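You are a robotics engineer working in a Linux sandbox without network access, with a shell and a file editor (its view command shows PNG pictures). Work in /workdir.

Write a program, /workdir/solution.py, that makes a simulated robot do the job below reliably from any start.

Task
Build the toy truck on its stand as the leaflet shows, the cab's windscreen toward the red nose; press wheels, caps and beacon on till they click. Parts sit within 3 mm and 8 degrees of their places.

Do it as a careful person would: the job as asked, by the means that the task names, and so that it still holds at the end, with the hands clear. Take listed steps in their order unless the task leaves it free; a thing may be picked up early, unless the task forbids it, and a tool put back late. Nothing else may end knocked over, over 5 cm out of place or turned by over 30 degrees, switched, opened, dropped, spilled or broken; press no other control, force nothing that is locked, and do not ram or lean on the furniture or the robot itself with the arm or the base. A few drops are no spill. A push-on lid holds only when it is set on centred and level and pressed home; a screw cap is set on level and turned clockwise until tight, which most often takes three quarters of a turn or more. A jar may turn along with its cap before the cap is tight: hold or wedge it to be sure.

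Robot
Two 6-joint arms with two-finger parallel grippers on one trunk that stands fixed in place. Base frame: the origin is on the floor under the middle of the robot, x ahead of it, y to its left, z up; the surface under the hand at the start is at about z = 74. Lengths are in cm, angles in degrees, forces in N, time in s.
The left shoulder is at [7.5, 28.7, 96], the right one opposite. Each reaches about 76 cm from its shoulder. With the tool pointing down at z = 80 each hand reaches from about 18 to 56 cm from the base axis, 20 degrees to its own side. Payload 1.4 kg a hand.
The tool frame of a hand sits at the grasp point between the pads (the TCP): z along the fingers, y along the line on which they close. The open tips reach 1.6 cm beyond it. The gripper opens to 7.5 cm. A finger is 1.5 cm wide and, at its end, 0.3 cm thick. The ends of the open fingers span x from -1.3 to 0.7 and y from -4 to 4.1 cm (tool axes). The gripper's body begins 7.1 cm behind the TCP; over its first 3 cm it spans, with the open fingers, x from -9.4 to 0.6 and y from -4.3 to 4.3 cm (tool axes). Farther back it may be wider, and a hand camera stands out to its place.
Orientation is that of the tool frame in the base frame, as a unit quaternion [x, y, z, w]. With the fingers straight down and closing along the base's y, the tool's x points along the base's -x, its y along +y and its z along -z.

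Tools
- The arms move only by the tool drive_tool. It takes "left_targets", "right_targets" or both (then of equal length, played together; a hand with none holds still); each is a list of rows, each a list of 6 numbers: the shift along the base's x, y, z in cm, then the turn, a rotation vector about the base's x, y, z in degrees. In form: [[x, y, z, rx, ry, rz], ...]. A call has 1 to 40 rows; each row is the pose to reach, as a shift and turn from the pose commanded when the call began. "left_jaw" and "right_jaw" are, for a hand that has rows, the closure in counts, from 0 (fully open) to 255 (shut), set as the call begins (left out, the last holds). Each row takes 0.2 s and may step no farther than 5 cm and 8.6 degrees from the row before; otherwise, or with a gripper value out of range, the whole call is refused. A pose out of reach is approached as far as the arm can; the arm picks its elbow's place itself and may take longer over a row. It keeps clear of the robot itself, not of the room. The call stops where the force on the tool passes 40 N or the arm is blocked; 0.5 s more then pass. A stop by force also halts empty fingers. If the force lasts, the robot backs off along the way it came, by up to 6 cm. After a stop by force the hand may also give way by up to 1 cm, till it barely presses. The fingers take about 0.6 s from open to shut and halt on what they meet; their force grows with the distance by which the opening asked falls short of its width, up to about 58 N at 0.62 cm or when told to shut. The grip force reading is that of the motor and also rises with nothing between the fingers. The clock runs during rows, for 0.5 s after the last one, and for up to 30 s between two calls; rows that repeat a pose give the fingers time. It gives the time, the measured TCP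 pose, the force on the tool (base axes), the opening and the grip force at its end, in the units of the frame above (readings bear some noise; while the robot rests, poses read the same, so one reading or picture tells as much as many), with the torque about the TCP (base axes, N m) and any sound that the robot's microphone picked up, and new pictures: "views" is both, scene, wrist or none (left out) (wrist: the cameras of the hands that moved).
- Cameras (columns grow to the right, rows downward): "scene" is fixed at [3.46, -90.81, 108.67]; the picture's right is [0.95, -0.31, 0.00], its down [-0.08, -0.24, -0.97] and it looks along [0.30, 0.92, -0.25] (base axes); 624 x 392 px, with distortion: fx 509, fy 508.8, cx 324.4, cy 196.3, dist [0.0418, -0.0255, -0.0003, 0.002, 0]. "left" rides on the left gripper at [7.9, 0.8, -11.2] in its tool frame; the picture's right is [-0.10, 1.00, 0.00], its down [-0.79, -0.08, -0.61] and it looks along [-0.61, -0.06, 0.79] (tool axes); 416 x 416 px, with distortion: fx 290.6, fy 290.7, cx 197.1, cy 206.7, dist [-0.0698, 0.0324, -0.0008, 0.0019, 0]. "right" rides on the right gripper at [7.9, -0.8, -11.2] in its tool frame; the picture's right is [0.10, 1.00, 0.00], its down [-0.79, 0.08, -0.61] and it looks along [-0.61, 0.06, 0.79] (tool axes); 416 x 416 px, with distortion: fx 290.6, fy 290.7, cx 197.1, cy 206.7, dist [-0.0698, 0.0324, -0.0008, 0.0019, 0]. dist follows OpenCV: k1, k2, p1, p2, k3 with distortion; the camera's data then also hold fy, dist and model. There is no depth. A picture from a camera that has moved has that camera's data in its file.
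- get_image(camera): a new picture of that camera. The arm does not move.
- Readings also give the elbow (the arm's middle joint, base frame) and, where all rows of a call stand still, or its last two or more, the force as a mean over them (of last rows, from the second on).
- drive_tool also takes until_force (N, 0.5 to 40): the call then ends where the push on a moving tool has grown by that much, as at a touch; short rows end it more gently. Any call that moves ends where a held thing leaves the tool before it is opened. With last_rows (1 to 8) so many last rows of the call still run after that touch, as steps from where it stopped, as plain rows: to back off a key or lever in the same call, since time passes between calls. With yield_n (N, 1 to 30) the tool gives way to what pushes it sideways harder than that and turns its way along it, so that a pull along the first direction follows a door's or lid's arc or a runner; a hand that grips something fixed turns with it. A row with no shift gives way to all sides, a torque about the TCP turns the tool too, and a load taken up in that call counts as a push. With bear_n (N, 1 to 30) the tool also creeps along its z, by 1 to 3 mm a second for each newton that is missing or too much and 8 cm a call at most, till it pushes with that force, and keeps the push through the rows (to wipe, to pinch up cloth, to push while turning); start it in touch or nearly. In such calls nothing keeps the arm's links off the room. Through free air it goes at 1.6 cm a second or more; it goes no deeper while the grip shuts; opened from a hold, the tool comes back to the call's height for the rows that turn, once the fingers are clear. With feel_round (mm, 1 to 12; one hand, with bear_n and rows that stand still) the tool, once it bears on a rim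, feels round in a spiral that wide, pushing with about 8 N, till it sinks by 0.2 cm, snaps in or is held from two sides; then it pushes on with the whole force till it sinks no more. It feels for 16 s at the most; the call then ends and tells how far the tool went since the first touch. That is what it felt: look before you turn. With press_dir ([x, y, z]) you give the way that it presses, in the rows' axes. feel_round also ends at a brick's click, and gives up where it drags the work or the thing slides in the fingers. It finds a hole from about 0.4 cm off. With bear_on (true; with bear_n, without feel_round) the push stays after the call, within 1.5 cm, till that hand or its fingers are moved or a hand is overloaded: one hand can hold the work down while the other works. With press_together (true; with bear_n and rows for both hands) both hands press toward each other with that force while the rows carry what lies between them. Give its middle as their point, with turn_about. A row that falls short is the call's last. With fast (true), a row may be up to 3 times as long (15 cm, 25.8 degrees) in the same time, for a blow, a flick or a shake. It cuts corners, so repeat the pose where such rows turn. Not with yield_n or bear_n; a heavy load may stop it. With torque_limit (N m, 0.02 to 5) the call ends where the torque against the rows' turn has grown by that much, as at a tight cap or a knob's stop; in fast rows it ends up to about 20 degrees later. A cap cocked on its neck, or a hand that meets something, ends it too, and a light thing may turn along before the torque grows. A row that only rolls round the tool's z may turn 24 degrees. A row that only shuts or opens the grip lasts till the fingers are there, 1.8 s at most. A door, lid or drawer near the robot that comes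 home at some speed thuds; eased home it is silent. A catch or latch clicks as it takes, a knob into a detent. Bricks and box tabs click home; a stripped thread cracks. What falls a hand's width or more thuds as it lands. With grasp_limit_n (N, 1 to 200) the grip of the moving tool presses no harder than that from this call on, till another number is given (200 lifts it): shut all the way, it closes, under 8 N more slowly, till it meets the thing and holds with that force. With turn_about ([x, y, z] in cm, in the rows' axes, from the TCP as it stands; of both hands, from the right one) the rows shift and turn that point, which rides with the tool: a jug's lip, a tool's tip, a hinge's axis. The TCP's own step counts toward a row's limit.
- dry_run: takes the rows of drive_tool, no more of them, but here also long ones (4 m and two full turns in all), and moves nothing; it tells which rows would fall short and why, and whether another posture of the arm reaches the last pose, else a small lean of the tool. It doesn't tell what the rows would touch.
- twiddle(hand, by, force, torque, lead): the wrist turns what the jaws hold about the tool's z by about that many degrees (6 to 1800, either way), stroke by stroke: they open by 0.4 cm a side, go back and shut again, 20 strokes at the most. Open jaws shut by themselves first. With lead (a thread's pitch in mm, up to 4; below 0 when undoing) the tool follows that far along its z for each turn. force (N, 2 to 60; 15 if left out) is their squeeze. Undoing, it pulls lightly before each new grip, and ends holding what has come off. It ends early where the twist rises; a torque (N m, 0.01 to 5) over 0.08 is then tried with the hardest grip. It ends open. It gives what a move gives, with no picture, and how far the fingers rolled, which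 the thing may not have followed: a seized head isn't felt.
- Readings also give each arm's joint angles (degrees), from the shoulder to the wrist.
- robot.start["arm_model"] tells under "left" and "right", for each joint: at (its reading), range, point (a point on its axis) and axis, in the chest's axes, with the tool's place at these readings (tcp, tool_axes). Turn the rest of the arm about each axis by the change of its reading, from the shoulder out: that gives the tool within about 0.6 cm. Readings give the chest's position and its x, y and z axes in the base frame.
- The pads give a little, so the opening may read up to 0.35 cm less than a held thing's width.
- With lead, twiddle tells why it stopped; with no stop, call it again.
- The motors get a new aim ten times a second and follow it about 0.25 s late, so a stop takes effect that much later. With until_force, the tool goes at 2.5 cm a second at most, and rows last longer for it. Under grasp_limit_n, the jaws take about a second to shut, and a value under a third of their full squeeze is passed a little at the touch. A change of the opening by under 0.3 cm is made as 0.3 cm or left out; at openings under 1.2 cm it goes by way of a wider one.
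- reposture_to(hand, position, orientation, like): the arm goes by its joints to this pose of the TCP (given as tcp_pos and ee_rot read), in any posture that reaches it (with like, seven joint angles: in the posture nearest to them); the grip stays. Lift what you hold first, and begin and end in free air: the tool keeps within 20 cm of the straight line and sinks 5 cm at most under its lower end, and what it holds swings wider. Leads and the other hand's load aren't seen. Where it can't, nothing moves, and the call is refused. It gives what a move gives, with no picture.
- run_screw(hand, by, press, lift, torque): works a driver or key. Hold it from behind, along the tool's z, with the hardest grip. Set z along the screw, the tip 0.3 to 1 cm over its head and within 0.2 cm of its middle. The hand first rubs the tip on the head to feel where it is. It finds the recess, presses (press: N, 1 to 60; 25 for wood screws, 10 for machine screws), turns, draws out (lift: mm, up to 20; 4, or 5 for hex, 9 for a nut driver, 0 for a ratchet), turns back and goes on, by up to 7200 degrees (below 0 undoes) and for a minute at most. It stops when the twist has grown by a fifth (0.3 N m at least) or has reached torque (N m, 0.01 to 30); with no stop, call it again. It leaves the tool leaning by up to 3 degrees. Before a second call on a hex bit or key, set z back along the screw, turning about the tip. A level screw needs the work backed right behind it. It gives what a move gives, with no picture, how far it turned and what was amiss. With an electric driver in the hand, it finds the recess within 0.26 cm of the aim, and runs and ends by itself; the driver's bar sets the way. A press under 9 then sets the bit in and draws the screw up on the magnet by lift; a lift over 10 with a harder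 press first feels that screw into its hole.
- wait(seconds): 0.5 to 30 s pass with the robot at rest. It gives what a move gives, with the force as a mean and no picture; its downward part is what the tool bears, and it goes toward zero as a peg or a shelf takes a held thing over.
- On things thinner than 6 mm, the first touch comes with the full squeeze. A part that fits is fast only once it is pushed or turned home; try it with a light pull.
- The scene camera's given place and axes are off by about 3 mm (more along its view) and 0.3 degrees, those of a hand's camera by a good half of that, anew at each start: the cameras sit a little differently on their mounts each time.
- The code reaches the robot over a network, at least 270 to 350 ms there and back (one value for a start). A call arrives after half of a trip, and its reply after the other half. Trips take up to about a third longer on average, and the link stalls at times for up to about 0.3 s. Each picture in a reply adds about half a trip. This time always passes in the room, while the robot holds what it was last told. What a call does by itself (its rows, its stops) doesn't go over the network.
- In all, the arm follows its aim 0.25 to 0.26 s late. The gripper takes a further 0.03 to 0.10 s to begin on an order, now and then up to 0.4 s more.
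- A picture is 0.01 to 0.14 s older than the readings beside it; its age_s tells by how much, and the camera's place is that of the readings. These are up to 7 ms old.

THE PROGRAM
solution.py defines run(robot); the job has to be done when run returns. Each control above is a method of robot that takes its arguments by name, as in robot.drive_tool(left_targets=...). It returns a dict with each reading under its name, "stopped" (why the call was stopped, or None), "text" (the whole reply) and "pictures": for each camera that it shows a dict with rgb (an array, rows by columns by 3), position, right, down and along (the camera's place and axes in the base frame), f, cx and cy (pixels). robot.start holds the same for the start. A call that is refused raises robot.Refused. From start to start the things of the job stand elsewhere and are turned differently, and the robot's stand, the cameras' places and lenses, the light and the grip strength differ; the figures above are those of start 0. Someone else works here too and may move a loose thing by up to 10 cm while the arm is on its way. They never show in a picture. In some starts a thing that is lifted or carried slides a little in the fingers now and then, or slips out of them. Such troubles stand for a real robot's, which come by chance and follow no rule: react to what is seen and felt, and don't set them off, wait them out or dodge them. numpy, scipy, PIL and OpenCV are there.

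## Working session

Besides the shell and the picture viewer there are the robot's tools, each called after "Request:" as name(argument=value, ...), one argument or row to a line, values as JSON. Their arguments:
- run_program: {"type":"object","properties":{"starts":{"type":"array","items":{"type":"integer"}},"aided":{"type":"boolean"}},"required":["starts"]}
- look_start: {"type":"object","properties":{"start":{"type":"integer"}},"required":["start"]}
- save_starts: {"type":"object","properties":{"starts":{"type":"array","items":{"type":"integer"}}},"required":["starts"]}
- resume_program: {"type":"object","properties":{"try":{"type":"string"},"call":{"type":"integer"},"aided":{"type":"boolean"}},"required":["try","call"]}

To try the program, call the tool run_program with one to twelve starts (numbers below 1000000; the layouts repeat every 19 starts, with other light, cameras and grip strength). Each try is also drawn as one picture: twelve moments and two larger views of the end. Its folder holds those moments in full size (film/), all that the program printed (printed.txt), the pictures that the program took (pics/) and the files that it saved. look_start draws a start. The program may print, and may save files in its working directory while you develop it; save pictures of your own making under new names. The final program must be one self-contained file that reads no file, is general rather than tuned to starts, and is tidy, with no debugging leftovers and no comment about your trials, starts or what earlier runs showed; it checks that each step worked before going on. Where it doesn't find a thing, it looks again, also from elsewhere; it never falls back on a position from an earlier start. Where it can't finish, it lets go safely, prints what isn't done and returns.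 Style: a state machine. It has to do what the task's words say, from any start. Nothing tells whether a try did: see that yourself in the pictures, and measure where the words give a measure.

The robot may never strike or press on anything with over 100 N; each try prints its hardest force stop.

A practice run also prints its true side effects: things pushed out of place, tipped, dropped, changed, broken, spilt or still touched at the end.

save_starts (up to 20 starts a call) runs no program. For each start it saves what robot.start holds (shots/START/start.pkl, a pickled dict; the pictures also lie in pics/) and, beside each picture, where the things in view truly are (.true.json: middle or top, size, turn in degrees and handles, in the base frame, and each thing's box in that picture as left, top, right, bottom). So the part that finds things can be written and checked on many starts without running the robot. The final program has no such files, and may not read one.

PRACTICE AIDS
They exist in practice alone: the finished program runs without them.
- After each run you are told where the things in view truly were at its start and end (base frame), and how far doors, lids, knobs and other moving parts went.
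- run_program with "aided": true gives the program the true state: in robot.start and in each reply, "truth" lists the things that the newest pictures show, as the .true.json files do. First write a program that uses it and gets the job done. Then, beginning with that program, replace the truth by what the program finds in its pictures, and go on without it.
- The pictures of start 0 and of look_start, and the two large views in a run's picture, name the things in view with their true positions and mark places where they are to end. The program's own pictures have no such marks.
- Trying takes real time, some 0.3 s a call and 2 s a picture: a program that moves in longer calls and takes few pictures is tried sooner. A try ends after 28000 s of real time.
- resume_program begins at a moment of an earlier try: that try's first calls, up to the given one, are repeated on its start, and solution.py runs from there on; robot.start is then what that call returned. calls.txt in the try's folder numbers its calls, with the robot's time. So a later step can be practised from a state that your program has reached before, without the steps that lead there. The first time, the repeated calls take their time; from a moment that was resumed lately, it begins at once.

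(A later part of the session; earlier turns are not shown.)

```bash
cd /workdir && ls && wc -l src/*.py && cat src/k_job.py
```

```text
ba.pkl
ba.py
build.py
c1.py
cal0.pkl
cams0.pkl
ck.py
dev.py
dry.py
e1.py
e2.py
e3.py
e4.py
ed.py
g1.py
geo.py
kin.py
m2.py
m3.py
mont.py
nn.sh
p.sh
pics
rec.py
replay.py
runs
sheet.py
shots
show.py
solution.py
src
src_bak1
src_bak2
start0
sv.py
t1.py
t10.py
t11.py
t12.py
t13.py
t14.py
t15.py
t16.py
t17.py
t18.py
t19.py
t2.py
t20.py
t21.py
t22.py
t23.py
t24.py
t25.py
t26.py
t27.py
t28.py
t29.py
t3.py
t30.py
t31.py
t32.py
t33.py
t34.py
t35.py
t36.py
t37.py
t38.py
t39.py
t4.py
t40.py
t41.py
t42.py
t43.py
t5.py
t6.py
t7.py
t8.py
t9.py
tab.py
te.py
v
xlib.py
   110 src/a_geom.py
   151 src/b_shapes.py
   196 src/c_parts.py
   354 src/d_vision.py
    81 src/e_arm.py
   173 src/f_belief.py
   456 src/g_scene.py
   182 src/h_room.py
   215 src/i_hand.py
   368 src/j_plan.py
   436 src/k_job.py
  2722 total

# ---------------------------------------------------------------- the job

class Job:
    """A state machine: each state is a method that gives the next one, and a setback leads to recover."""

    SURVEY = [(13, -15), (15, 3), (31, 6), (29, -14), (44, -13), (44, 5)]
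    SEARCH = [(0, 0), (0, -9), (-7, 3), (7, 3), (-7, -3), (7, -3)]
    PECKS = [(0, 0), (0, 0), (0, -1), (0, 1), (1, 0), (-1, 0)]
    PATIENCE = 12

    def __init__(self, robot):
        self.scene = Scene(robot.start)
        self.hands = {name: Hand(robot, self.scene, name) for name in SIDES}
        self.hand = self.hands['right']
        self.steps, self.tour = [], []
        self.failures = self.sweeps = self.clicks = self.follows = 0
        self.seats = self.seat = self.thing = self.move = self.spin = None
        for hand in self.hands.values():
            hand.take(robot.start)
            self.scene.check_fingers(hand.view)

    def run(self, state):
        while state:
            try:
                state = state()
            except Setback as setback:
                print('Setback: %s.' % setback)
                self.failures += 1
                state = self.recover if self.failures < self.PATIENCE + 3 else self.finish

    # ------------------------------------------------------------ helpers

    def use(self, name):
        """Makes one hand the working one and parks the other."""
        for hand in self.hands.values():
            if hand.name != name:
                self.hand = hand
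                hand.park()
        self.hand = self.hands[name]
        return self.hand

    def nearer(self, point):
        """The hand to look at a point with: the working one, unless the point is far on the other side."""
        side = self.hand.side * (1 if self.hand.side * point[1] > -8 else -1)
        return self.use('left' if side > 0 else 'right')

    def wanted(self):
        """The kinds of which not all parts are known."""
        return [kind for kind in LOOSE_KINDS if sum(thing.sure for thing in self.scene.of_kind(kind)) < kind.count]

    def reach(self):
        """How far off the mat parts are looked for."""
        return 9 + 6 * self.sweeps

    def glance(self, point, distance, steepness, azimuth=None, kinds=None, keen=False):
        view = self.hand.look_at(point, distance, steepness * DEG, None if azimuth is None else azimuth * DEG)
        if view:
            self.scene.check_fingers(view)
            if not self.scene.leaflet:
                self.scene.find_leaflet(view)
            self.scene.discover(view, self.wanted() if kinds is None else kinds, self.reach(), keen)
        return view

    def bearing(self, point):
        """The direction, in degrees, from the working arm's shoulder to a point."""
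        return np.arctan2(point[1] - self.hand.side * SHOULDER[1], point[0] - SHOULDER[0]) / DEG

    def loose(self):
        return [thing for thing in self.scene.of_kind(self.seats[0].kind) if not thing.fitted]

    def aim(self, frame):
        """The tool's pose at which the held part has this pose; a round one may spin to suit the planned grasp."""
        grip = self.hand.grip
        if self.thing.kind.spun:
            planned = inverse(self.move.grasp)
            grip = pose(grip[:3, 3], swing(planned[:3, 2], grip[:3, 2]) @ planned[:3, :3])
        return frame @ inverse(grip)

    def before(self, short, offset=0.0):
        """The tool's pose with the held part this far short of its seat."""
        return self.aim(shifted(self.seat.pose(short, self.move.lean) @ self.spin, offset))

    def slipped_out(self):
        return self.hand.opening < self.move.width - 0.45

    def watch_load(self):
        """Follows the held part in the last picture, in case it has slid in the fingers."""
        hand = self.hand
        if self.slipped_out():
            raise Setback('the %s slipped out of the fingers' % self.thing)
        fit = hand.view.fits.get(self.thing)
        if fit and fit.expected > 8 and (fit.quality + fit.match < 1.3 or fit.surprise > 12):
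            self.scene.relocate(hand.view, self.thing, spread([0.25, 0.01, 0.25], [1, 10, 1], hand.tool[:3, :3]))

    def allow_slip(self):
        self.scene.belief.loosen(self.thing, spread([0.05, 0.002, 0.05], [0.2, 2, 0.2]))

    def let_go(self, parent, doubt, frame=None):
        """Opens the fingers and lifts the hand; the part is expected to stay, or to settle in the given pose."""
        hand, belief = self.hand, self.scene.belief
        belief.hand_over(self.thing, parent)
        if frame is not None:
            belief.put(self.thing, inverse(self.scene.frame(parent)) @ frame, np.zeros((6, 6)), parent)
        belief.loosen(self.thing, doubt)
        hand.load = None
        hand.jaws(min(self.move.width + 0.6, OPEN))
        hand.rise(look=True)

    def vacate(self, seat):
        """Takes a seat, and all that rests on its part, to be empty again."""
        for other in sum(self.steps, []):
            if other.base is seat and other.thing:
                self.vacate(other)
        self.scene.belief.hand_over(seat.thing, None)
        seat.thing.fitted = seat.thing.sure = seat.done = False
        seat.thing = None

    def sits(self, seat, views=3):
        """Looks, from more than one side if need be, whether a part is in its seat."""
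        scene, thing = self.scene, seat.thing
        for azimuth in (None, 50, -50, 0)[:views + 1]:
            if azimuth is not None:
                point = scene.frame(thing)[:3, 3]
                self.nearer(point)
                scene.belief.loosen(thing, spread(0.05, 1.5))
                if not self.glance(point, 17, 60, self.bearing(point) + azimuth, []):
                    continue
            if thing in self.hand.view.fits:
                scene.relocate(self.hand.view, thing, spread(0.3, 10))
            if self.hand.sees(thing) and seat.holds(scene.frame(thing)):
                return True
        return False

    # ------------------------------------------------------------ finding things

    def find_chassis(self):
        for name, point in (('right', (45, -3)), ('left', (50, 3)), ('right', (38, -10)), ('left', (40, 8))):
            view = self.use(name).look_at(np.r_[point, CHASSIS_LEVEL], 36, 68 * DEG, 0)
            if view and self.scene.find_chassis(view):
                self.steps = leaflet_steps(self.scene)
                self.tour = list(self.first_tour())
                return self.survey
        return self.finish

    def first_tour(self):
        """Each hand looks at the chassis from several sides, which calibrates it, and then over its half of the table."""
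        for name in ('right', 'left'):
            side = SIDES[name]
            for distance, steepness, azimuth in ((28, 68, -20), (22, 50, -60), (22, 45, 10), (20, 70, -90)):
                yield name, ON_STAND[:3, 3], distance, steepness, side * azimuth, []
            yield name, ON_RESTS[:3, 3], 26, 75, 0
            for along, across in self.SURVEY:
                yield name, (-side * along, across, 0), 27, 72, 0

    def survey(self):
        """Takes the pictures of the first tour, and then looks again where a part that is still missing showed in part."""
        scene = self.scene
        while self.tour:
            name, point, *sight = self.tour.pop(0)
            self.use(name)
            self.glance(apply(scene.frame(scene.mat), point), *sight)
        while self.follows < 10:
            self.follows += 1
            hint = scene.take_hint([kind for kind in LOOSE_KINDS if len(scene.of_kind(kind)) < kind.count], self.reach())
            if hint:
                self.nearer(hint[1])
                self.glance(hint[1], 24, 70, self.bearing(hint[1]))
        return self.choose

    def choose(self):
        """Takes up the first step of the leaflet that is not done."""
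        if self.tour:
            return self.survey
        self.seats = next(filter(None, ([seat for seat in step if not seat.done] for step in self.steps)), None)
        if not self.seats or self.failures >= self.PATIENCE:
            return self.finish
        for seat in self.seats:
            if seat.thing:
                self.seat, self.thing = seat, seat.thing
                return self.check
        if not self.loose():
            return self.search
        self.thing = max(self.loose(), key=lambda thing: thing.quality + 0.1 * min(thing.sightings, 3) - 0.3 * thing.troubles)
        return self.study

    def search(self):
        """Looks for a missing part: first where there was a sign of one, then all over the table."""
        scene, kind = self.scene, self.seats[0].kind
        hint = scene.take_hint([kind], self.reach())
        if hint:
            views = [(hint[1], 24, 0), (hint[1], 19, 60), (hint[1], 19, -60)]
        else:
            offset = np.array(self.SEARCH[self.sweeps % len(self.SEARCH)])
            views = [(apply(scene.frame(scene.mat), (*(offset + (-side * along, across)), 0)), 24, (50, -50, 0)[self.sweeps % 3])
                     for side in (self.hand.side, -self.hand.side) for along, across in [(0, -12), (5, 8)] + self.SURVEY]
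            self.sweeps += 1
            self.failures += 2
        for point, distance, azimuth in views:
            self.nearer(point)
            self.glance(point, distance, 70, self.bearing(point) + azimuth, [kind], keen=bool(hint))
            if self.loose():
                break
        return self.choose

    def study(self):
        """Looks closely at the part till two pictures agree on it and, if it has a hole, on which end that is."""
        scene, thing = self.scene, self.thing
        self.nearer(scene.frame(thing)[:3, 3])
        for azimuth in (-40, 40, -90, 90, 0):
            frame = scene.frame(thing)
            bearing, steepness = self.bearing(frame[:3, 3]) + azimuth, 62
            if thing.kind in HOLLOW and not thing.ends_known and abs(frame[2, 2]) < 0.6 and azimuth:
                along = np.arctan2(frame[1, 2], frame[0, 2]) / DEG
                bearing, steepness = bearing + (along - bearing + 90) % 180 - 90, 45
            view = self.glance(frame[:3, 3], 19, steepness, bearing)
            if thing not in scene.things:
                return self.choose
            if view and scene.review(view, thing):
                if thing.kind in HOLLOW and not thing.ends_known:
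                    scene.check_ends(view, thing)
                if thing.kind not in HOLLOW or thing.ends_known:
                    thing.sure = True
                    return self.plan
            if thing.misses > 1:
                break
        scene.forget(thing)
        raise Setback('the %s is not to be seen clearly' % thing)

    def plan(self):
        self.move = Planner(self.scene, self.thing, self.seats, self.failures).plan()
        if not self.move:
            self.thing.troubles += 1
            raise Setback('no way to take the %s' % self.thing)
        self.seat = self.move.seat
        return self.pick

    # ------------------------------------------------------------ carrying

    def pick(self):
        scene, thing, move = self.scene, self.thing, self.move
        scene.belief.values[thing] = scene.belief.values[thing] @ inverse(scene.frame(thing)) @ move.source
        hand = self.use(move.hand)
        hand.hover(shifted(scene.frame(thing) @ move.grasp, 3.5 * EZ), look=True, opening=move.opening)
        if thing not in scene.things or thing.misses:
            return self.study if thing in scene.things else self.choose
        hand.take_slack(-EZ)
        hand.approach(shifted(scene.frame(thing) @ move.grasp, 1.3 * EZ), -EZ, 2.0, look=True)
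        if thing not in scene.things:
            raise Setback('the %s is gone' % thing)
        hand.approach(scene.frame(thing) @ move.grasp, -EZ, 1.3)
        hand.jaws(0)
        if not -0.45 < hand.opening - move.width < 0.2:
            hand.jaws(move.opening)
            thing.troubles += 1
            scene.belief.loosen(thing, spread(0.5, 15))
            raise Setback('the fingers missed the %s' % thing)
        scene.grasp(hand.name, thing, move.grasp[:3, 1])
        hand.load = thing
        thing.carries += 1
        self.failures += thing.carries > 4
        hand.look()
        hand.rise(look=True)
        self.watch_load()
        return self.bring if move.seat else self.put_down

    def put_down(self):
        """Sets the part down on the mat, to take it again in a better way."""
        hand, target = self.hand, self.move.target
        self.allow_slip()
        hand.hover(self.aim(shifted(target, 2 * EZ)), look=True)
        self.watch_load()
        hand.take_slack(-EZ)
        hand.advance(self.aim(target), 0.5)
        self.let_go(None, spread(0.2, 10))
        return self.study if self.thing in self.scene.things else self.choose

    def bring(self):
        """Carries the part to a point above the mouth of its seat."""
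        hand, seat = self.hand, self.seat
        self.spin = inverse(seat.pose(seat.short, self.move.lean)) @ self.move.target
        self.allow_slip()
        hand.hover(shifted(self.before(seat.stroke + 1.0), 1.5 * EZ), look=True)
        self.watch_load()
        hand.take_slack(seat.inward)
        return self.insert

    def line_up(self, offset):
        """Brings the part up to the mouth, again and again, till the pictures show it in line."""
        hand, seat, shape = self.hand, self.seat, self.thing.shape
        for attempt in range(7):
            hand.approach(self.before(seat.stroke + 0.3, offset), seat.inward, sway=0.2, look=True)
            self.watch_load()
            error = twist_between(hand.tool, self.before(seat.stroke + 0.3, offset))
            points = apply(self.scene.frame(self.thing), -shape.half[2:, None] * EZ if self.thing.kind.spun else shape.corners)
            misses = np.cross(error[:3] + np.cross(error[3:], points - hand.tool[:3, 3]), seat.inward)
            if np.linalg.norm(misses, axis=1).max() < 0.04 + 0.004 * shape.radius + 0.012 * attempt:
                if hand.view.anchored or hand.sees(self.scene.chassis):
                    return
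        raise Setback('the %s does not line up with its place' % self.thing)

    def slides_in(self, offset):
        """Pushes the part in by stages, so lightly that it stops at what it meets. Tells whether it went all the way."""
        hand, seat, scene = self.hand, self.seat, self.scene
        home = seat.pose()[:3, 3]
        for stage in seat.stages:
            self.allow_touch()
            hand.advance(self.before(stage, offset), look=True)
            place = scene.frame(self.thing)[:3, 3]
            left = max((home - place) @ seat.inward, (seat.pose()[:3, 3] - place) @ seat.inward)
            aside = np.linalg.norm(np.cross(place - seat.pose()[:3, 3], seat.inward))
            if left > max(stage, seat.short) + 0.28 or aside > 0.4 or self.slipped_out():
                return False
        return True

    def allow_touch(self):
        """Allows for the light things of the truck to give way to a touch."""
        self.scene.jostle(0.5)
        if self.seat.kind is WHEEL:
            self.scene.belief.loosen(self.seat.base.thing, spread([0.03, 0.07, 0.02], [2.5, 0.2, 0.7]))

    def insert(self):
        """Lines the part up and slides it in; where it is held up, it backs off and tries a little aside."""
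        hand, seat = self.hand, self.seat
        self.clicks = hand.clicks
        for peck in self.PECKS:
            offset = self.scene.frame(seat.base.thing)[:3, :2] @ peck * 0.08
            self.line_up(offset)
            if self.slides_in(offset):
                return self.release
            hand.advance(self.before(seat.stroke + 0.6, offset), 0.5)
            self.allow_touch()
            self.allow_slip()
        raise Setback('the %s does not go in' % self.thing)

    def release(self):
        seat, thing = self.seat, self.thing
        seat.thing, thing.fitted = thing, True
        seat.clicked, seat.presses = self.hand.clicks > self.clicks, 0
        self.allow_touch()
        self.let_go(seat.base.thing, spread(0.1, 3), seat.pose(seat.short * seat.push_fit) @ self.spin)
        return self.check

    def check(self):
        """Makes sure by sight that the part sits in its seat."""
        seat = self.seat
        if not self.sits(seat):
            self.vacate(seat)
            raise Setback('the %s does not sit in its place' % self.thing)
        if seat.push_fit and not seat.clicked and (seat.presses < 2 or seat.left(self.scene.frame(seat.thing)) > 0.1):
            return self.squeeze if seat.kind is WHEEL else self.press
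        seat.done, self.failures, self.sweeps = True, 0, 0
        return self.choose

    # ------------------------------------------------------------ pressing home

    def come_down(self, poses, opening, without):
        """Brings a hand to just above the best of these poses, and gives that pose in the frame of the seat's base."""
        scene, base = self.scene, self.seat.base.thing
        name, tool = best_pose(scene, poses, opening, without, self.hand.name)
        local = inverse(scene.frame(base)) @ tool
        hand = self.use(name)
        hand.hover(shifted(tool, 3 * EZ), look=True, opening=opening)
        hand.take_slack(-EZ)
        hand.approach(shifted(scene.frame(base) @ local, 1.2 * EZ), -EZ, 1.8, look=True)
        return local

    def squeeze(self):
        """Presses a wheel onto its axle between the fingers, so that nothing pushes on the truck."""
        scene, seat = self.scene, self.seat
        local = self.come_down(squeezing_poses(seat), 5.2, [seat.thing, seat.base.thing])
        hand = self.hand
        hand.approach(scene.frame(seat.base.thing) @ local, -EZ, 1.2)
        clicks = hand.clicks
        hand.jaws(0)
        hand.jaws(5.0)
        return self.pressed(hand.clicks > clicks)

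    def press(self):
        """Presses a cap or the beacon down with the shut fingertips."""
        scene, seat = self.scene, self.seat
        local = self.come_down(pressing_poses(seat), 0, [seat.thing])
        hand, tool = self.hand, scene.frame(seat.base.thing) @ local
        hand.approach(shifted(tool, 0.4 * EZ), -EZ, 0.8)
        clicks = hand.clicks
        hand.advance(tool)
        for force in (18, 30):
            if hand.clicks == clicks:
                hand.push(shifted(tool, -0.1 * EZ), FINGERTIPS, -force * EZ)
        return self.pressed(hand.clicks > clicks)

    def pressed(self, clicked):
        seat = self.seat
        seat.clicked, seat.presses = clicked, seat.presses + 1
        self.allow_touch()
        if clicked:
            self.scene.belief.put(seat.thing, seat.frame, spread(0.04, 1), seat.base.thing)
        self.hand.rise(look=True)
        if not clicked:
            raise Setback('the %s did not click' % self.thing)
        return self.check

    # ------------------------------------------------------------ setbacks and the end

    def recover(self):
        """Backs off, and gets the hand empty: a held part goes back to where it was taken."""
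        hand, scene = self.hand, self.scene
        if hand.load and self.slipped_out():
            scene.forget(hand.load)
            hand.load = None
        if hand.tool[2, 3] < CRUISE + 4:
            hand.rise(2.8)
        if not hand.load:
            return self.choose if self.steps else self.find_chassis
        self.thing.troubles += 1
        self.move.target = shifted(self.move.source, 0.1 * EZ)
        return self.put_down

    def finish(self):
        """Takes the hands away, and tells what is not done."""
        for step in self.steps:
            if not all(seat.done for seat in step):
                print('Not done: %d of %d, %s.' % (sum(not seat.done for seat in step), len(step), step[0].kind))
        if not self.steps:
            print('Not done: the chassis was not found.')
        for hand in sorted(self.hands.values(), key=lambda hand: hand is not self.hand):
            with suppress(Setback):
                if hand.load:
                    hand.set_down()
            for _ in range(3):
                with suppress(Setback):
                    hand.park()
                    break
                with suppress(Setback):
                    hand.rise()
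        return None
```

```bash
cd /workdir && cat src/i_hand.py src/j_plan.py
```

```text
# ---------------------------------------------------------------- moving a hand

class Setback(Exception):
    """A step did not work; the job looks again and tries anew."""


class Hand:
    """Moves one arm by the corrected kinematics, and takes its pictures into the scene."""

    LAG = np.r_[[0.35] * 3, [1.2 * DEG] * 3]
    FRICTION = np.array([0.04, 0.3, 0.28, 0.28, 0.1, 0.15]) * DEG
    STIFFNESS = np.array([7, 7.5, 6, 0.25, 0.22, 0.18]) / DEG

    def __init__(self, robot, scene, name):
        self.robot, self.scene, self.name, self.side = robot, scene, name, SIDES[name]
        self.command = read_pose(robot.start, name)
        self.reading, self.view = robot.start, None
        self.load, self.lead, self.clicks = None, np.zeros(6), 0

    def __repr__(self):
        return self.name

    @property
    def joints(self):
        return self.scene.belief.joints[self.name]

    @property
    def tool(self):
        return self.scene.frame(self.name)

    @property
    def opening(self):
        return self.scene.openings[self.name]

    @property
    def grip(self):
        """The held thing's pose in the tool frame."""
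        return self.scene.belief.values[self.load]

    def joints_for(self, tools):
        return self.scene.belief.joints_for(self.name, tools)

    def play(self, aims, look=False, opening=None, rest=1, touching=False, **options):
        """Plays poses of the tool, as the motors read them, as rows. Tells whether all were reached."""
        aims = list(aims)
        while True:
            rows = []
            while aims and len(rows) < 36 - rest and (not rows or np.linalg.norm(rows[-1][3:]) < 150):
                aim = aims.pop(0)
                rows.append(twist_between(self.command, aim) / [1, 1, 1, DEG, DEG, DEG])
            rows = [row.round(3).tolist() for row in rows + rows[-1:] * (0 if aims else rest)]
            arguments = {self.name + '_targets': rows, 'views': 'wrist' if look and not aims else 'none', **options}
            if opening is not None:
                arguments[self.name + '_jaw'] = int(np.clip(round(255 * (1 - opening / 7.6)), 0, 255))
            try:
                self.take(self.robot.drive_tool(**arguments))
            except self.robot.Refused as refusal:
                raise Setback('a move was refused (%s)' % refusal) from refusal
            reached = not self.reading['stopped'] and 'out of reach' not in self.reading['text']
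            read = read_pose(self.reading, self.name)
            lag = twist_between(read, aim) * reached
            self.command = twisted(read, lag if touching else np.clip(lag, -self.LAG, self.LAG))
            if not reached or not aims:
                return reached

    def drive(self, path, *arguments, **options):
        """Goes along a path of joint readings."""
        return self.play(arm_chain(self.side, np.array(path))[2], *arguments, **options)

    def take_slack(self, direction):
        """Sets the lead that the joints need against their friction while the tool goes this way."""
        tool = self.tool
        change = self.joints_for(tool) - self.joints_for(shifted(tool, -0.7 * direction))
        self.lead = np.clip(np.nan_to_num(change) / 2, -self.FRICTION, self.FRICTION)

    def approach(self, tool, direction, run=0.7, sway=0.0, **options):
        """Comes to a pose with a run-up, so that friction holds each joint back as it did the last time."""
        run_up = sway * unit(np.cross(tool[:3, 3] - SHOULDER * [1, self.side, 1], EZ)) - run * direction
        while run > 0.1 and joint_room(self.joints_for(shifted(tool, run_up))) < 0:
            run, run_up = 0.7 * run, 0.7 * run_up
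        path = self.reachable([shifted(tool, share * run_up) for share in (0.6, 0.3, 0)])
        path = np.concatenate([self.line(shifted(tool, run_up)), path])
        if not self.drive(path + self.lead, touching=True, **options):
            raise Setback('the %s hand was held up' % self.name)
        self.lead = np.clip(self.lead + 0.8 * (path[-1] - self.joints), -2 * DEG, 2 * DEG)

    def advance(self, tool, step=0.3, **options):
        """Goes on in the way of the last approach; what it meets is pushed only by the give of the joints."""
        return self.drive(self.line(tool, step) + self.lead, touching=True, **options)

    def give(self, joints, point, force):
        """How far the joints give when the hand pushes with this force (N) at a point in the tool frame."""
        points, axes, tool = arm_chain(self.side, joints)
        return np.cross(axes, apply(tool, point) - points) @ force / 100 / self.STIFFNESS

    def push(self, tool, point, force):
        """Holds a pose while the force builds up, and then lets the force go again."""
        joints = self.reachable([tool])[0]
        shares = np.r_[np.linspace(0, 1, 9), 1, 1, np.linspace(1, 0, 6)][:, None]
        self.drive(joints + self.lead + shares * self.give(joints, point, force), touching=True)

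    def take(self, reading):
        self.reading = reading
        self.clicks += any(sound in str(reading.get('heard')) for sound in ('snap', 'click'))
        self.scene.read(reading)
        if self.name in reading['pictures']:
            self.view = self.scene.observe(self.name, reading['pictures'][self.name])

    def look(self):
        self.view = self.scene.observe(self.name, self.robot.get_image(camera=self.name)['pictures'][self.name])
        return self.view

    def sees(self, thing):
        """Whether the last picture showed the thing where it is believed to be."""
        return thing in self.view.fits and self.view.fits[thing].taken

    def jaws(self, opening, look=False):
        self.play([self.command], look, opening, rest=2, touching=True)

    def park(self):
        if np.abs(self.joints - REST_JOINTS).max() > 3 * DEG:
            self.travel(REST_JOINTS)

    def set_down(self):
        """Lowers the held thing onto what lies under it, and lets go."""
        height = Relief(self.room()).above(apply(self.scene.frame(self.load), self.load.shape.cloud)).min()
        self.advance(shifted(self.tool, -height * EZ), 0.7)
        self.scene.belief.hand_over(self.load, None)
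        self.load = None
        self.jaws(min(self.opening + 0.8, OPEN))
        self.rise()

    def room(self, without=()):
        return Room(self.scene, self.name, without)

    def route(self, joints, opening=None, room=None):
        load = (self.load.shape, self.grip) if self.load else None
        return (room or self.room()).route(self.joints, joints, max(self.opening, opening or 0), load)

    def hover(self, tool, **options):
        """Goes to, or nearly to, a pose in free air."""
        joints = self.scene.belief.joints_near(self.name, tool)
        if joint_room(joints) < -2 * DEG:
            raise Setback('the %s hand cannot reach that far' % self.name)
        self.travel(joints, **options)

    def travel(self, joints, look=False, opening=None, path=None):
        """Goes to these joint readings by a clear way."""
        path = self.route(joints, opening) if path is None else path
        if path is None:
            raise Setback('no clear way for the %s hand' % self.name)
        path = np.r_[[self.joints], path]
        if not self.drive(path[1:], look, opening, rest=2 if look else 0):
            passed = np.linalg.norm(path - self.joints, axis=1).argmin()
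            self.drive(path[max(passed - 1, 0)::-1][:4])
            raise Setback('the %s hand was held up on its way' % self.name)

    def reachable(self, tools):
        path = self.joints_for(np.array(tools))
        if joint_room(path).min() < -2 * DEG:
            raise Setback('the %s hand cannot reach that far' % self.name)
        return path

    def line(self, tool, step=1.5):
        """Joint readings along the straight way to a tool pose, as far as it is within reach."""
        start = self.tool
        change = twist_between(start, tool)
        count = int(np.ceil(max(np.linalg.norm(change[:3]) / step, np.linalg.norm(change[3:]) / (5 * DEG), 1e-6)))
        tools = [twisted(start, change * (k + 1) / count) for k in range(count)]
        path = self.joints_for(np.array(tools))
        return np.r_[[self.joints], path[joint_room(path) > -2 * DEG]][-count:]

    def rise(self, height=3.5, **options):
        """Lifts the hand straight up, as far as it reaches."""
        tools = [shifted(self.tool, up * EZ) for up in np.arange(0.35, height + 0.1, 0.7)]
        path = np.r_[self.joints_for(np.array(tools[:2])), [self.scene.belief.joints_near(self.name, tool) for tool in tools[2:]]]
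        return self.drive([self.joints, *path[joint_room(path) > -2 * DEG]], **options)

    def viewpoints(self, target, distance, steepness=None, azimuth=None, aside=21 * DEG):
        """Joint readings from which the camera sees a point from about this distance, the best first.

        The sight is wished to fall this steeply and to run along this azimuth.
        """
        mount = self.scene.belief.values[self.name, 'camera']
        sight = np.array([-np.sin(aside), 0, np.cos(aside)])
        yaws, tilts, rolls = (grid.ravel() * DEG for grid in np.meshgrid(np.arange(-180, 180, 15), np.arange(-40, 51, 10),
                                                                        (-25, 0, 25)))
        rotations = axis_turns(2, yaws) @ axis_turns(0, rolls) @ axis_turns(1, -tilts) @ DOWN
        sights = rotations @ sight
        tools = np.tile(np.eye(4), (len(rotations), 1, 1))
        tools[:, :3, :3], tools[:, :3, 3] = rotations, target - distance * sights - rotations @ mount[:3, 3]
        joints = self.joints_for(tools)
        costs = 0.25 * np.linalg.norm(joints - self.joints, axis=1) + 0.3 * np.abs(rolls)
        if steepness is not None:
            costs += 2 * np.abs(np.arcsin(-sights[:, 2]) - steepness)
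        if azimuth is not None:
            costs += np.abs((np.arctan2(sights[:, 1], sights[:, 0]) - azimuth + np.pi) % (2 * np.pi) - np.pi)
        fine = joint_room(joints) > 4 * DEG
        return [(joints[index], tools[index]) for index in np.argsort(costs) if fine[index]]

    def look_at(self, target, distance, steepness=None, azimuth=None, margin=1.4):
        """Takes the camera to a place from which it sees a point, and gives the view, or None."""
        room, tried = self.room(), 0
        load = (self.load.shape, self.grip) if self.load else None
        for reach in (distance, distance + 4, distance + 9):
            for joints, tool in self.viewpoints(target, reach, steepness, azimuth):
                if room.in_view(tool, target) and room.arm_fits(joints) and room.hand_gap(tool, self.opening, load) > margin:
                    path, tried = self.route(joints, room=room), tried + 1
                    if path is not None:
                        self.travel(joints, look=True, path=path)
                        return self.view
                    if tried > 5:
                        return None
        return None

# ---------------------------------------------------------------- choosing grasps

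class Grasps:
    """The ways to take one kind of part, as poses of the tool in the part's frame.

    A pinch is the axis that the fingers close on, the part's width along it, the middle and half size
    of the face or line that the fingers can touch, the spots on it to aim at, and a cost.
    """

    def __init__(self, kind, pinches):
        self.shape, self.fitting = kind.shape, {}
        rows = []
        for axis, width, middle, half, aims, cost in pinches:
            grid = np.stack(np.meshgrid(*(np.linspace(-h, h, 1 + int(12 * h)) for h in half)), axis=-1).reshape(-1, 3)
            for sense, angle in product((1,) if kind.spun else (1, -1), np.arange(0, 360, 5) * DEG):
                rotation = axes_from(sense * axis, turn(axis, angle) @ np.roll(axis, 1))
                for aim, bite in product(aims, (-0.2, 0.1, 0.35, 0.65, 1.0, 1.5)):
                    offset = np.array([-0.04 - 0.15 * bite, 0, 1.6 - bite]) - aim @ rotation
                    x, _, z = (grid @ rotation + offset).T
                    held = (x < 0.43) & (z < 1.45) & (x > -0.45 - 0.76 * (1.6 - z))
                    cover = np.hypot(np.ptp(x[held]), np.ptp(z[held])) if held.any() else 0
                    if cover > 0.4 and (bite > 0.3 or not kind.spun or abs(rotation[2, 2]) > 0.5):
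                        rows.append((pose(middle - rotation @ offset, rotation), width,
                                     cost + 0.8 * ramp(cover, 1.3, 0.4) + 0.3 * ramp(bite, 1.0, -0.2)))
        self.frames, self.widths, self.costs = (np.array(column) for column in zip(*rows))

    def fits(self, index, side):
        """Whether the hand itself keeps clear of the part in this grasp."""
        if (index, side) not in self.fitting:
            points = apply(inverse(self.frames[index]), self.shape.cloud)
            hand = hand_shape(side, round(self.widths[index] + 0.4, 1))
            self.fitting[index, side] = hand.distance(points).min() > 0.1
        return self.fitting[index, side]


MIDDLE = np.zeros(3)
SIGHT = unit([-7.9, 0, 11.2])
PINCHES = {
    MOTOR: [(EX, 6.3, MIDDLE, (0, 0.9, 0.7), [MIDDLE], 0), (EZ, 1.86, 0.5 * EX, (0.9, 1.1, 0), [MIDDLE], 0),
            (EY, 2.2, 0.9 * EX, (1.4, 0, 0.9), [MIDDLE], 0)],
    WHEEL: [(EY, 4.2, MIDDLE, (0, 0, 0.6), [MIDDLE, 0.35 * EZ], 0)],
    SPACER: [(EY, 1.3, MIDDLE, (0, 0, 1.15), [0.45 * EZ, -0.45 * EZ], 0)],
    CAP: [(EY, 1.3, MIDDLE, (0, 0, 0.7), [MIDDLE], 0)],
    BEACON: [(EY, 1.6, MIDDLE, (0, 0, 0.9), [MIDDLE], 0)],
    DECK: [(EY, 5.6, np.array([along, 0, -0.2]), (2, 0, 0.2), [MIDDLE], 0.15 * abs(along)) for along in (0, -4, 4)],
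    BATTERY: [(EX, 4.6, MIDDLE, (0, 1.3, 0.8), [0.2 * EZ], 0), (EY, 2.6, MIDDLE, (2, 0, 0.8), [0.2 * EZ], 0)],
    CAB: [(EX, 4.0, MIDDLE, (0, 2, 1.8), [0.3 * EZ], 0), (EY, 4.6, MIDDLE, (1.8, 0, 1.8), [0.3 * EZ], 0)],
}


@lru_cache(maxsize=None)
def grasps_of(kind):
    return Grasps(kind, PINCHES[kind])


@lru_cache(maxsize=200)
def hand_points(side, opening):
    """A few points at the hand's extremes, and more that cover it."""
    shape = hand_shape(side, opening)
    cloud = shape.cloud[shape.cloud[:, 2] > -14]
    cells = np.round(cloud / np.where(cloud[:, 2:] > -1.5, 0.45, 1.6))
    leans = np.array([[np.sin(angle), across, np.cos(angle)] for angle in (-1.1, -0.3, 0.3, 1.1) for across in (-0.2, 0.2)])
    extremes = shape.corners[np.unique((shape.corners @ leans.T).argmax(axis=0))]
    return extremes, cloud[np.unique(cells, axis=0, return_index=True)[1]]


def lookalikes(kind, frame, spins=24):
    """The poses in which a part takes up the same room; the first has a round part's y axis level."""
    if not kind.spun:
        return [frame @ pose(rotation=turn(EZ, angle * DEG)) for angle in range(0, 360, kind.period)]
    level = np.arctan2(frame[2, 1], frame[2, 0])
    flips = [np.eye(3), turn(EY, np.pi)] if kind.period == 180 else [np.eye(3)]
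    return [frame @ pose(rotation=turn(EZ, level + 2 * np.pi * k / spins) @ flip) for flip in flips for k in range(spins)]
< truncated lines 290-312 >
...ls[keep]
            free = joint_room(room.scene.belief.joints_for(room.hand, tools))
            keep = free > 3 * DEG
            rows, columns, tools, free = rows[keep], columns[keep], tools[keep], free[keep]
            gaps = self.clearance(relief, tools, cover)
            self.costs[rows, columns] = (np.where(gaps > 0.1, 1.2 * ramp(gaps, 0.55, 0.1), np.inf) + ramp(free, 16 * DEG, 3 * DEG)
                                         + 1.5 * (1 + tools[:, 2, 2]) + 2 * np.abs(tools[:, 2, 1]) + self.grasps.costs[columns] / 2)
        self.best = np.minimum.reduceat(self.costs, self.bounds[:-1], axis=0)

    @staticmethod
    def clearance(relief, tools, points):
        return relief.above(points @ tools[:, :3, :3].transpose(0, 2, 1) + tools[:, None, :3, 3]).min(axis=1, initial=9)

    def opening(self, width):
        return round(min(width + self.gape, OPEN), 1)

    def row(self, place, grasp):
        return self.bounds[place] + self.costs[self.bounds[place]:self.bounds[place + 1], grasp].argmin()

    def frame(self, place, grasp):
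        return self.frames[self.row(place, grasp)]

    def confirm(self, place, grasp):
        """Checks the best pose for this place and grasp, and tells whether its cost stands."""
        row = self.row(place, grasp)
        if (row, grasp) in self.checked:
            return True
        self.checked.add((row, grasp))
        if not self.grasps.fits(grasp, self.room.side):
            self.costs[:, grasp] = self.best[:, grasp] = np.inf
            return False
        tool, gap, belief = self.frames[row] @ self.grasps.frames[grasp], np.inf, self.room.scene.belief
        for offset in self.offsets[place]:
            solve = belief.joints_near if offset is self.offsets[place][-1] else belief.joints_for
            joints = solve(self.room.hand, shifted(tool, offset))
            if joint_room(joints) < 2 * DEG or not self.room.arm_fits(joints):
                gap = -1
            if gap > 0:
                opening = self.opening(self.grasps.widths[grasp])
                gap = min(gap, self.room.hand_gap(belief.tool_at(self.room.hand, joints), opening))
        extra = 0.6 * ramp(gap, 0.3, 0.05) if gap > 0.05 else np.inf
        self.costs[row, grasp] += extra
        self.best[place, grasp] = self.costs[self.bounds[place]:self.bounds[place + 1], grasp].min()
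        return extra < 0.15


class Move:
    """One carry of a part by one hand: to a seat, or else to a rest on the mat."""

    def __init__(self, start, end, place, grasp, cost):
        self.hand, self.cost, self.place = start.room.hand, cost, place
        self.source, self.target = start.frame(0, grasp), end.frame(place, grasp)
        self.grasp, self.width = start.grasps.frames[grasp], start.grasps.widths[grasp]
        self.opening, self.seat, self.lean = start.opening(self.width), None, 0.0


class Planner:
    """Finds how to bring a part to one of its seats, by way of a rest on the mat if need be."""

    LIFT = [np.zeros(3), 1.5 * EZ, 3.5 * EZ]
    REGRASP = 1.5

    def __init__(self, scene, thing, seats, failures=0):
        self.scene, self.thing, self.kind = scene, thing, thing.kind
        self.rooms = [Room(scene, hand, [thing], alone=True) for hand in SIDES]
        self.relief = Relief(self.rooms[0])
        self.ends = [(seat, lean) for seat in seats for lean in seat.leans]
        self.goals = self.stands([(lookalikes(self.kind, seat.pose(seat.short, lean)), seat.way_in())
                                  for seat, lean in self.ends], 0.5)
        chance = np.random.default_rng(failures)
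        for goal in self.goals:
            rises = goal.frames[:, 2, :3] @ (goal.grasps.frames[:, :3, :3] @ -SIGHT).T
            goal.costs += 7 * ramp(np.arcsin(rises.clip(-1, 1)), 42 * DEG, 12 * DEG)
            goal.costs += np.repeat([abs(lean) / (5 * DEG) for _, lean in self.ends], np.diff(goal.bounds))[:, None]
            goal.costs += min(0.3 * failures, 1.5) * chance.random((len(goal.costs), 1), np.float32)
            goal.costs += min(0.3 * failures, 1.5) * chance.random(goal.costs.shape[1], np.float32)
            goal.best = np.minimum.reduceat(goal.costs, goal.bounds[:-1], axis=0)

    def stands(self, places, gape, usable=True):
        return [Stand(room, self.relief, self.kind, places, gape, usable) for room in self.rooms]

    def spots(self):
        """Free places on the mat, well apart from one another."""
        mat = self.scene.frame(self.scene.mat)
        x, y = np.meshgrid(np.arange(MAT_BOX[0] + 4, MAT_BOX[1] - 3.9, 1.5), np.arange(MAT_BOX[2] + 4, MAT_BOX[3] - 3.9, 1.5))
        points = apply(mat, np.c_[x.ravel(), y.ravel(), np.zeros(x.size)])
        taken = self.rooms[0].cloud[(self.rooms[0].cloud[:, 2] > MAT_LEVEL + 0.3) & (self.rooms[0].cloud[:, 2] < MAT_LEVEL + 12)]
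        covered = np.r_[taken, apply(mat, MAT_CELLS[self.scene.cover > 0.45])]
        free = np.minimum(*(cKDTree(some[:, :2]).query(points[:, :2])[0] + more for some, more in ((taken, 0), (covered, 0.7))))
        free[self.relief.above(points) < -0.3] = 0
        spots = []
        while len(spots) < 8 and free.max() > self.kind.shape.radius + 1:
            spots.append(points[free.argmax()])
            free[np.linalg.norm(points - spots[-1], axis=1) < 7] = 0
        return spots

    def rests(self):
        """Poses in which the part may be let go on the mat, each with the pose that it settles in."""
        result = []
        for spot in self.spots():
            for rest, height, yaws in self.kind.rests[:3]:
                leans = (0, -15, 15) if self.kind is MOTOR and abs(rest[2, 2]) < 0.5 else (0,)
                for yaw in yaws:
                    spins = 2 if len(yaws) > 1 else 24
                    settled = lookalikes(self.kind, pose(spot + height * EZ, turn(EZ, yaw) @ rest), spins)
                    for lean in leans:
                        rotation = turn(EZ, yaw) @ rest @ turn(EX, lean * DEG)
                        clear = 0.08 - (self.kind.shape.corners @ rotation[2]).min()
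                        result.append((lookalikes(self.kind, pose(spot + clear * EZ, rotation), spins), settled, abs(lean) / 50))
        return result

    @staticmethod
    def cheapest(starts, ends, onward=0.0, limit=400):
        """The best move from a start to an end that is clear of everything, or None."""
        for _ in range(limit):
            totals = np.array([start.best + end.best + np.reshape(onward, (-1, 1)) for start, end in zip(starts, ends)])
            arm, place, grasp = np.unravel_index(totals.argmin(), totals.shape)
            if not np.isfinite(totals[arm, place, grasp]):
                return None
            if starts[arm].confirm(0, grasp) and ends[arm].confirm(place, grasp):
                return Move(starts[arm], ends[arm], place, grasp, totals[arm, place, grasp])
        return None

    def plan(self):
        """The next move for the part, or None."""
        here = [(lookalikes(self.kind, self.scene.frame(self.thing)), self.LIFT)]
        for gape, depth in ((1.2, 1), (0.6, 1), (0.8, 2)):
            starts = self.stands(here, gape)
            direct = self.cheapest(starts, self.goals)
            if direct:
                direct.seat, direct.lean = self.ends[direct.place]
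            moves = [direct] if direct and direct.cost < 3 else [direct, self.by_rests(starts, depth)]
            if any(moves):
                return min(filter(None, moves), key=lambda move: move.cost)
        return None

    def by_rests(self, starts, depth):
        """The first move of the best way to a seat over this many rests, or None."""
        rests = self.rests()
        takes = np.isfinite([start.best[0] for start in starts]).any(axis=0)
        gives = np.isfinite([goal.best.min(axis=0) for goal in self.goals]).any(axis=0)
        if not rests or not takes.any() or not gives.any():
            return None
        downs = self.stands([(frames, self.LIFT) for frames, _, _ in rests], 0.8, takes | (depth > 1))
        ups = self.stands([(frames, self.LIFT) for _, frames, _ in rests], 1.2, gives | (depth > 1))
        here = self.scene.frame(self.thing)[:3, 3]
        toll = self.REGRASP + np.array([cost + 0.01 * np.linalg.norm(frames[0][:3, 3] - here) for frames, _, cost in rests])
        for _ in range(300):
            ends, onward, stages = self.goals, np.zeros(len(self.ends)), []
            for _ in range(depth):
                totals = np.array([up.best + (end.best + onward[:, None]).min(axis=0) for up, end in zip(ups, ends)])
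                stages.append((ends, onward, totals))
                ends, onward = downs, toll + totals.min(axis=(0, 2))
            move = self.cheapest(starts, downs, onward)
            if move is None or self.goes_on(move.place, ups, stages):
                return move
        return None

    @staticmethod
    def goes_on(place, ups, stages):
        """Checks the best moves that would follow from a rest."""
        for ends, onward, totals in reversed(stages):
            arm, grasp = np.unravel_index(totals[:, place].argmin(), totals[:, place].shape)
            source, place = place, (ends[arm].best[:, grasp] + onward).argmin()
            if not (ends[arm].confirm(place, grasp) and ups[arm].confirm(source, grasp)):
                return False
        return True


class Seat:
    """The place of a part on the thing in another seat. The part goes in along -z of its base.

    These are distances from home: it meets the mouth at stroke, is pushed toward each of the stages, and rests
    at short when it is let go.
    """

    WAYS = {CHASSIS: (0, (), 0), MOTOR: (0.6, (0.12, -0.08), 0), WHEEL: (0.92, (0.35, -0.15), 0.2),
            SPACER: (3.5, (2.9, 1.6, 0.3), 0.3), DECK: (1.2, (0.6, 0.15), 0.15), CAP: (0.8, (0.25, 0.08), 0.2),
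            BATTERY: (0.5, (0.0,), 0), CAB: (0.5, (0.0,), 0), BEACON: (0.75, (0.22, 0.08), 0.2)}

    def __init__(self, scene, kind, base, frame):
        self.scene, self.kind, self.base, self.frame = scene, kind, base, frame
        self.stroke, self.stages, self.short = self.WAYS[kind]
        self.push_fit = kind in HOLLOW
        self.leans = np.array([0, -5, 5, -9, 9, -13, 13] if kind is MOTOR else [0]) * DEG
        self.thing, self.done, self.clicked, self.presses = None, False, False, 0

    @property
    def inward(self):
        return -self.scene.frame(self.base.thing)[:3, 2]

    def pose(self, short=0.0, lean=0.0):
        """The part's pose this far short of home; a motor may lean in its cradle, on one long edge."""
        frame = self.scene.frame(self.base.thing) @ self.frame @ pose(rotation=turn(EX, lean))
        return shifted(frame, -(short + 0.85 * abs(lean)) * self.inward)

    def way_in(self):
        mouth = -(self.stroke - self.short + 1.0) * self.inward
        return [np.zeros(3), mouth, mouth + 1.5 * EZ]

    def left(self, frame):
        """How far a part at this pose is short of home."""
        return (self.pose()[:3, 3] - frame[:3, 3]) @ self.inward

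    def holds(self, frame):
        """Whether a part at this pose is in the seat, if not yet pressed home."""
        home = self.pose()
        aside = np.linalg.norm(np.cross(frame[:3, 3] - home[:3, 3], self.inward))
        if self.kind.spun:
            tilt = np.arcsin(min(np.linalg.norm(np.cross(frame[:3, 2], home[:3, 2])), 1))
        else:
            tilt = min(np.linalg.norm(twist_between(alike, home)[3:]) for alike in lookalikes(self.kind, frame))
        loose = self.push_fit and not self.clicked
        return (aside < (0.4 if loose else 0.27) and self.left(frame) < (0.65 if loose else 0.22)
                and tilt < (15 if loose else 9 if self.kind.spun else 5) * DEG)


def leaflet_steps(scene):
    """The seats on the truck, step by step as the leaflet has them."""
    stand = Seat(scene, CHASSIS, None, None)
    stand.thing = scene.chassis
    motors = [Seat(scene, MOTOR, stand, pose((4.15 * sx, 2.65 * sy, 1.1), axes_from(-sx * sy * EZ, sy * EY)))
              for sx, sy in CORNERS]
    wheels = [Seat(scene, WHEEL, motor, pose((AXLE_X, 0, 2.11))) for motor in motors]
    spacers = [Seat(scene, SPACER, stand, pose((POST_X * sx, POST_Y * sy, 1.15))) for sx, sy in CORNERS]
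    deck = Seat(scene, DECK, stand, pose((0, 0, 2.7)))
    caps = [Seat(scene, CAP, stand, pose((POST_X * sx, POST_Y * sy, 3.4))) for sx, sy in CORNERS]
    battery = Seat(scene, BATTERY, deck, pose((-3.6, 0, 0.8)))
    cab = Seat(scene, CAB, deck, pose((4.6, 0, 1.8)))
    beacon = Seat(scene, BEACON, cab, pose((0, 0, 2.7)))
    return [motors, wheels, spacers, [deck], caps, [battery], [cab], [beacon]]


FINGERTIPS = np.array([-0.04, 0, 1.6])


def squeezing_poses(seat):
    """Poses of the tool, with costs, from which its fingers press a wheel and its motor together."""
    motor = seat.scene.frame(seat.base.thing)
    for sense, lean, roll in product((1, -1), np.arange(-60, 61, 5) * DEG, np.arange(-16, 17, 2) * DEG):
        rotation = turn(motor[:3, 0], roll) @ axes_from(sense * motor[:3, 2], -EZ) @ turn(EY, lean)
        tips = apply(motor, (AXLE_X, 0, 1.1)) + (0.3 - 0.4 * abs(lean)) * rotation[:, 2]
        yield pose(tips - rotation @ FINGERTIPS, rotation), abs(lean) + abs(roll) / (5 * DEG)


def pressing_poses(seat):
    """Poses of the tool, with costs, in which its shut fingertips rest on top of a part."""
    top = apply(seat.pose(seat.short), (0, 0, seat.kind.shape.half[2]))
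    for yaw, lean, roll in product(np.arange(0, 360, 15) * DEG, np.arange(-40, 41, 10) * DEG, np.arange(-30, 31, 10) * DEG):
        rotation = turn(EZ, yaw) @ turn(EX, roll) @ turn(EY, lean) @ DOWN
        corner = FINGERTIPS - np.array([0.6, 0.27, 0]) * np.clip(8 * rotation[2], -1, 1)
        yield pose(top - rotation @ corner, rotation), 0.5 * np.hypot(lean, roll) + 0.1 * np.hypot(*(rotation @ (WRIST_TO_TCP + 5 * EZ))[:2])


def best_pose(scene, poses, opening, without, working):
    """The hand and the pose, out of these, that are clear of everything and cost least."""
    tools, costs = (np.array(column) for column in zip(*poses))
    ranked = []
    for hand in SIDES:
        room = Room(scene, hand, without, alone=True)
        free = np.minimum(*(joint_room(scene.belief.joints_for(hand, tools + pose(up * EZ) - np.eye(4))) for up in (0, 2)))
        totals = costs + ramp(free, 16 * DEG, 0) + 0.3 * (hand != working)
        ranked += [(totals[index], room, tools[index]) for index in np.flatnonzero(free > 1.5 * DEG)]
    best = np.inf, None, None
    for total, room, tool in sorted(ranked, key=lambda item: item[0]):
        if total < best[0] and room.arm_fits(scene.belief.joints_for(room.hand, tool)):
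            gap = min(room.hand_gap(shifted(tool, up * EZ), opening) for up in (0, 1.5, 3))
            if gap > 0.03 and total + ramp(gap, 0.4, 0) < best[0]:
                best = total + ramp(gap, 0.4, 0), room.hand, tool
    if not best[1]:
        raise Setback('no room to press the part home')
    return best[1:]
```

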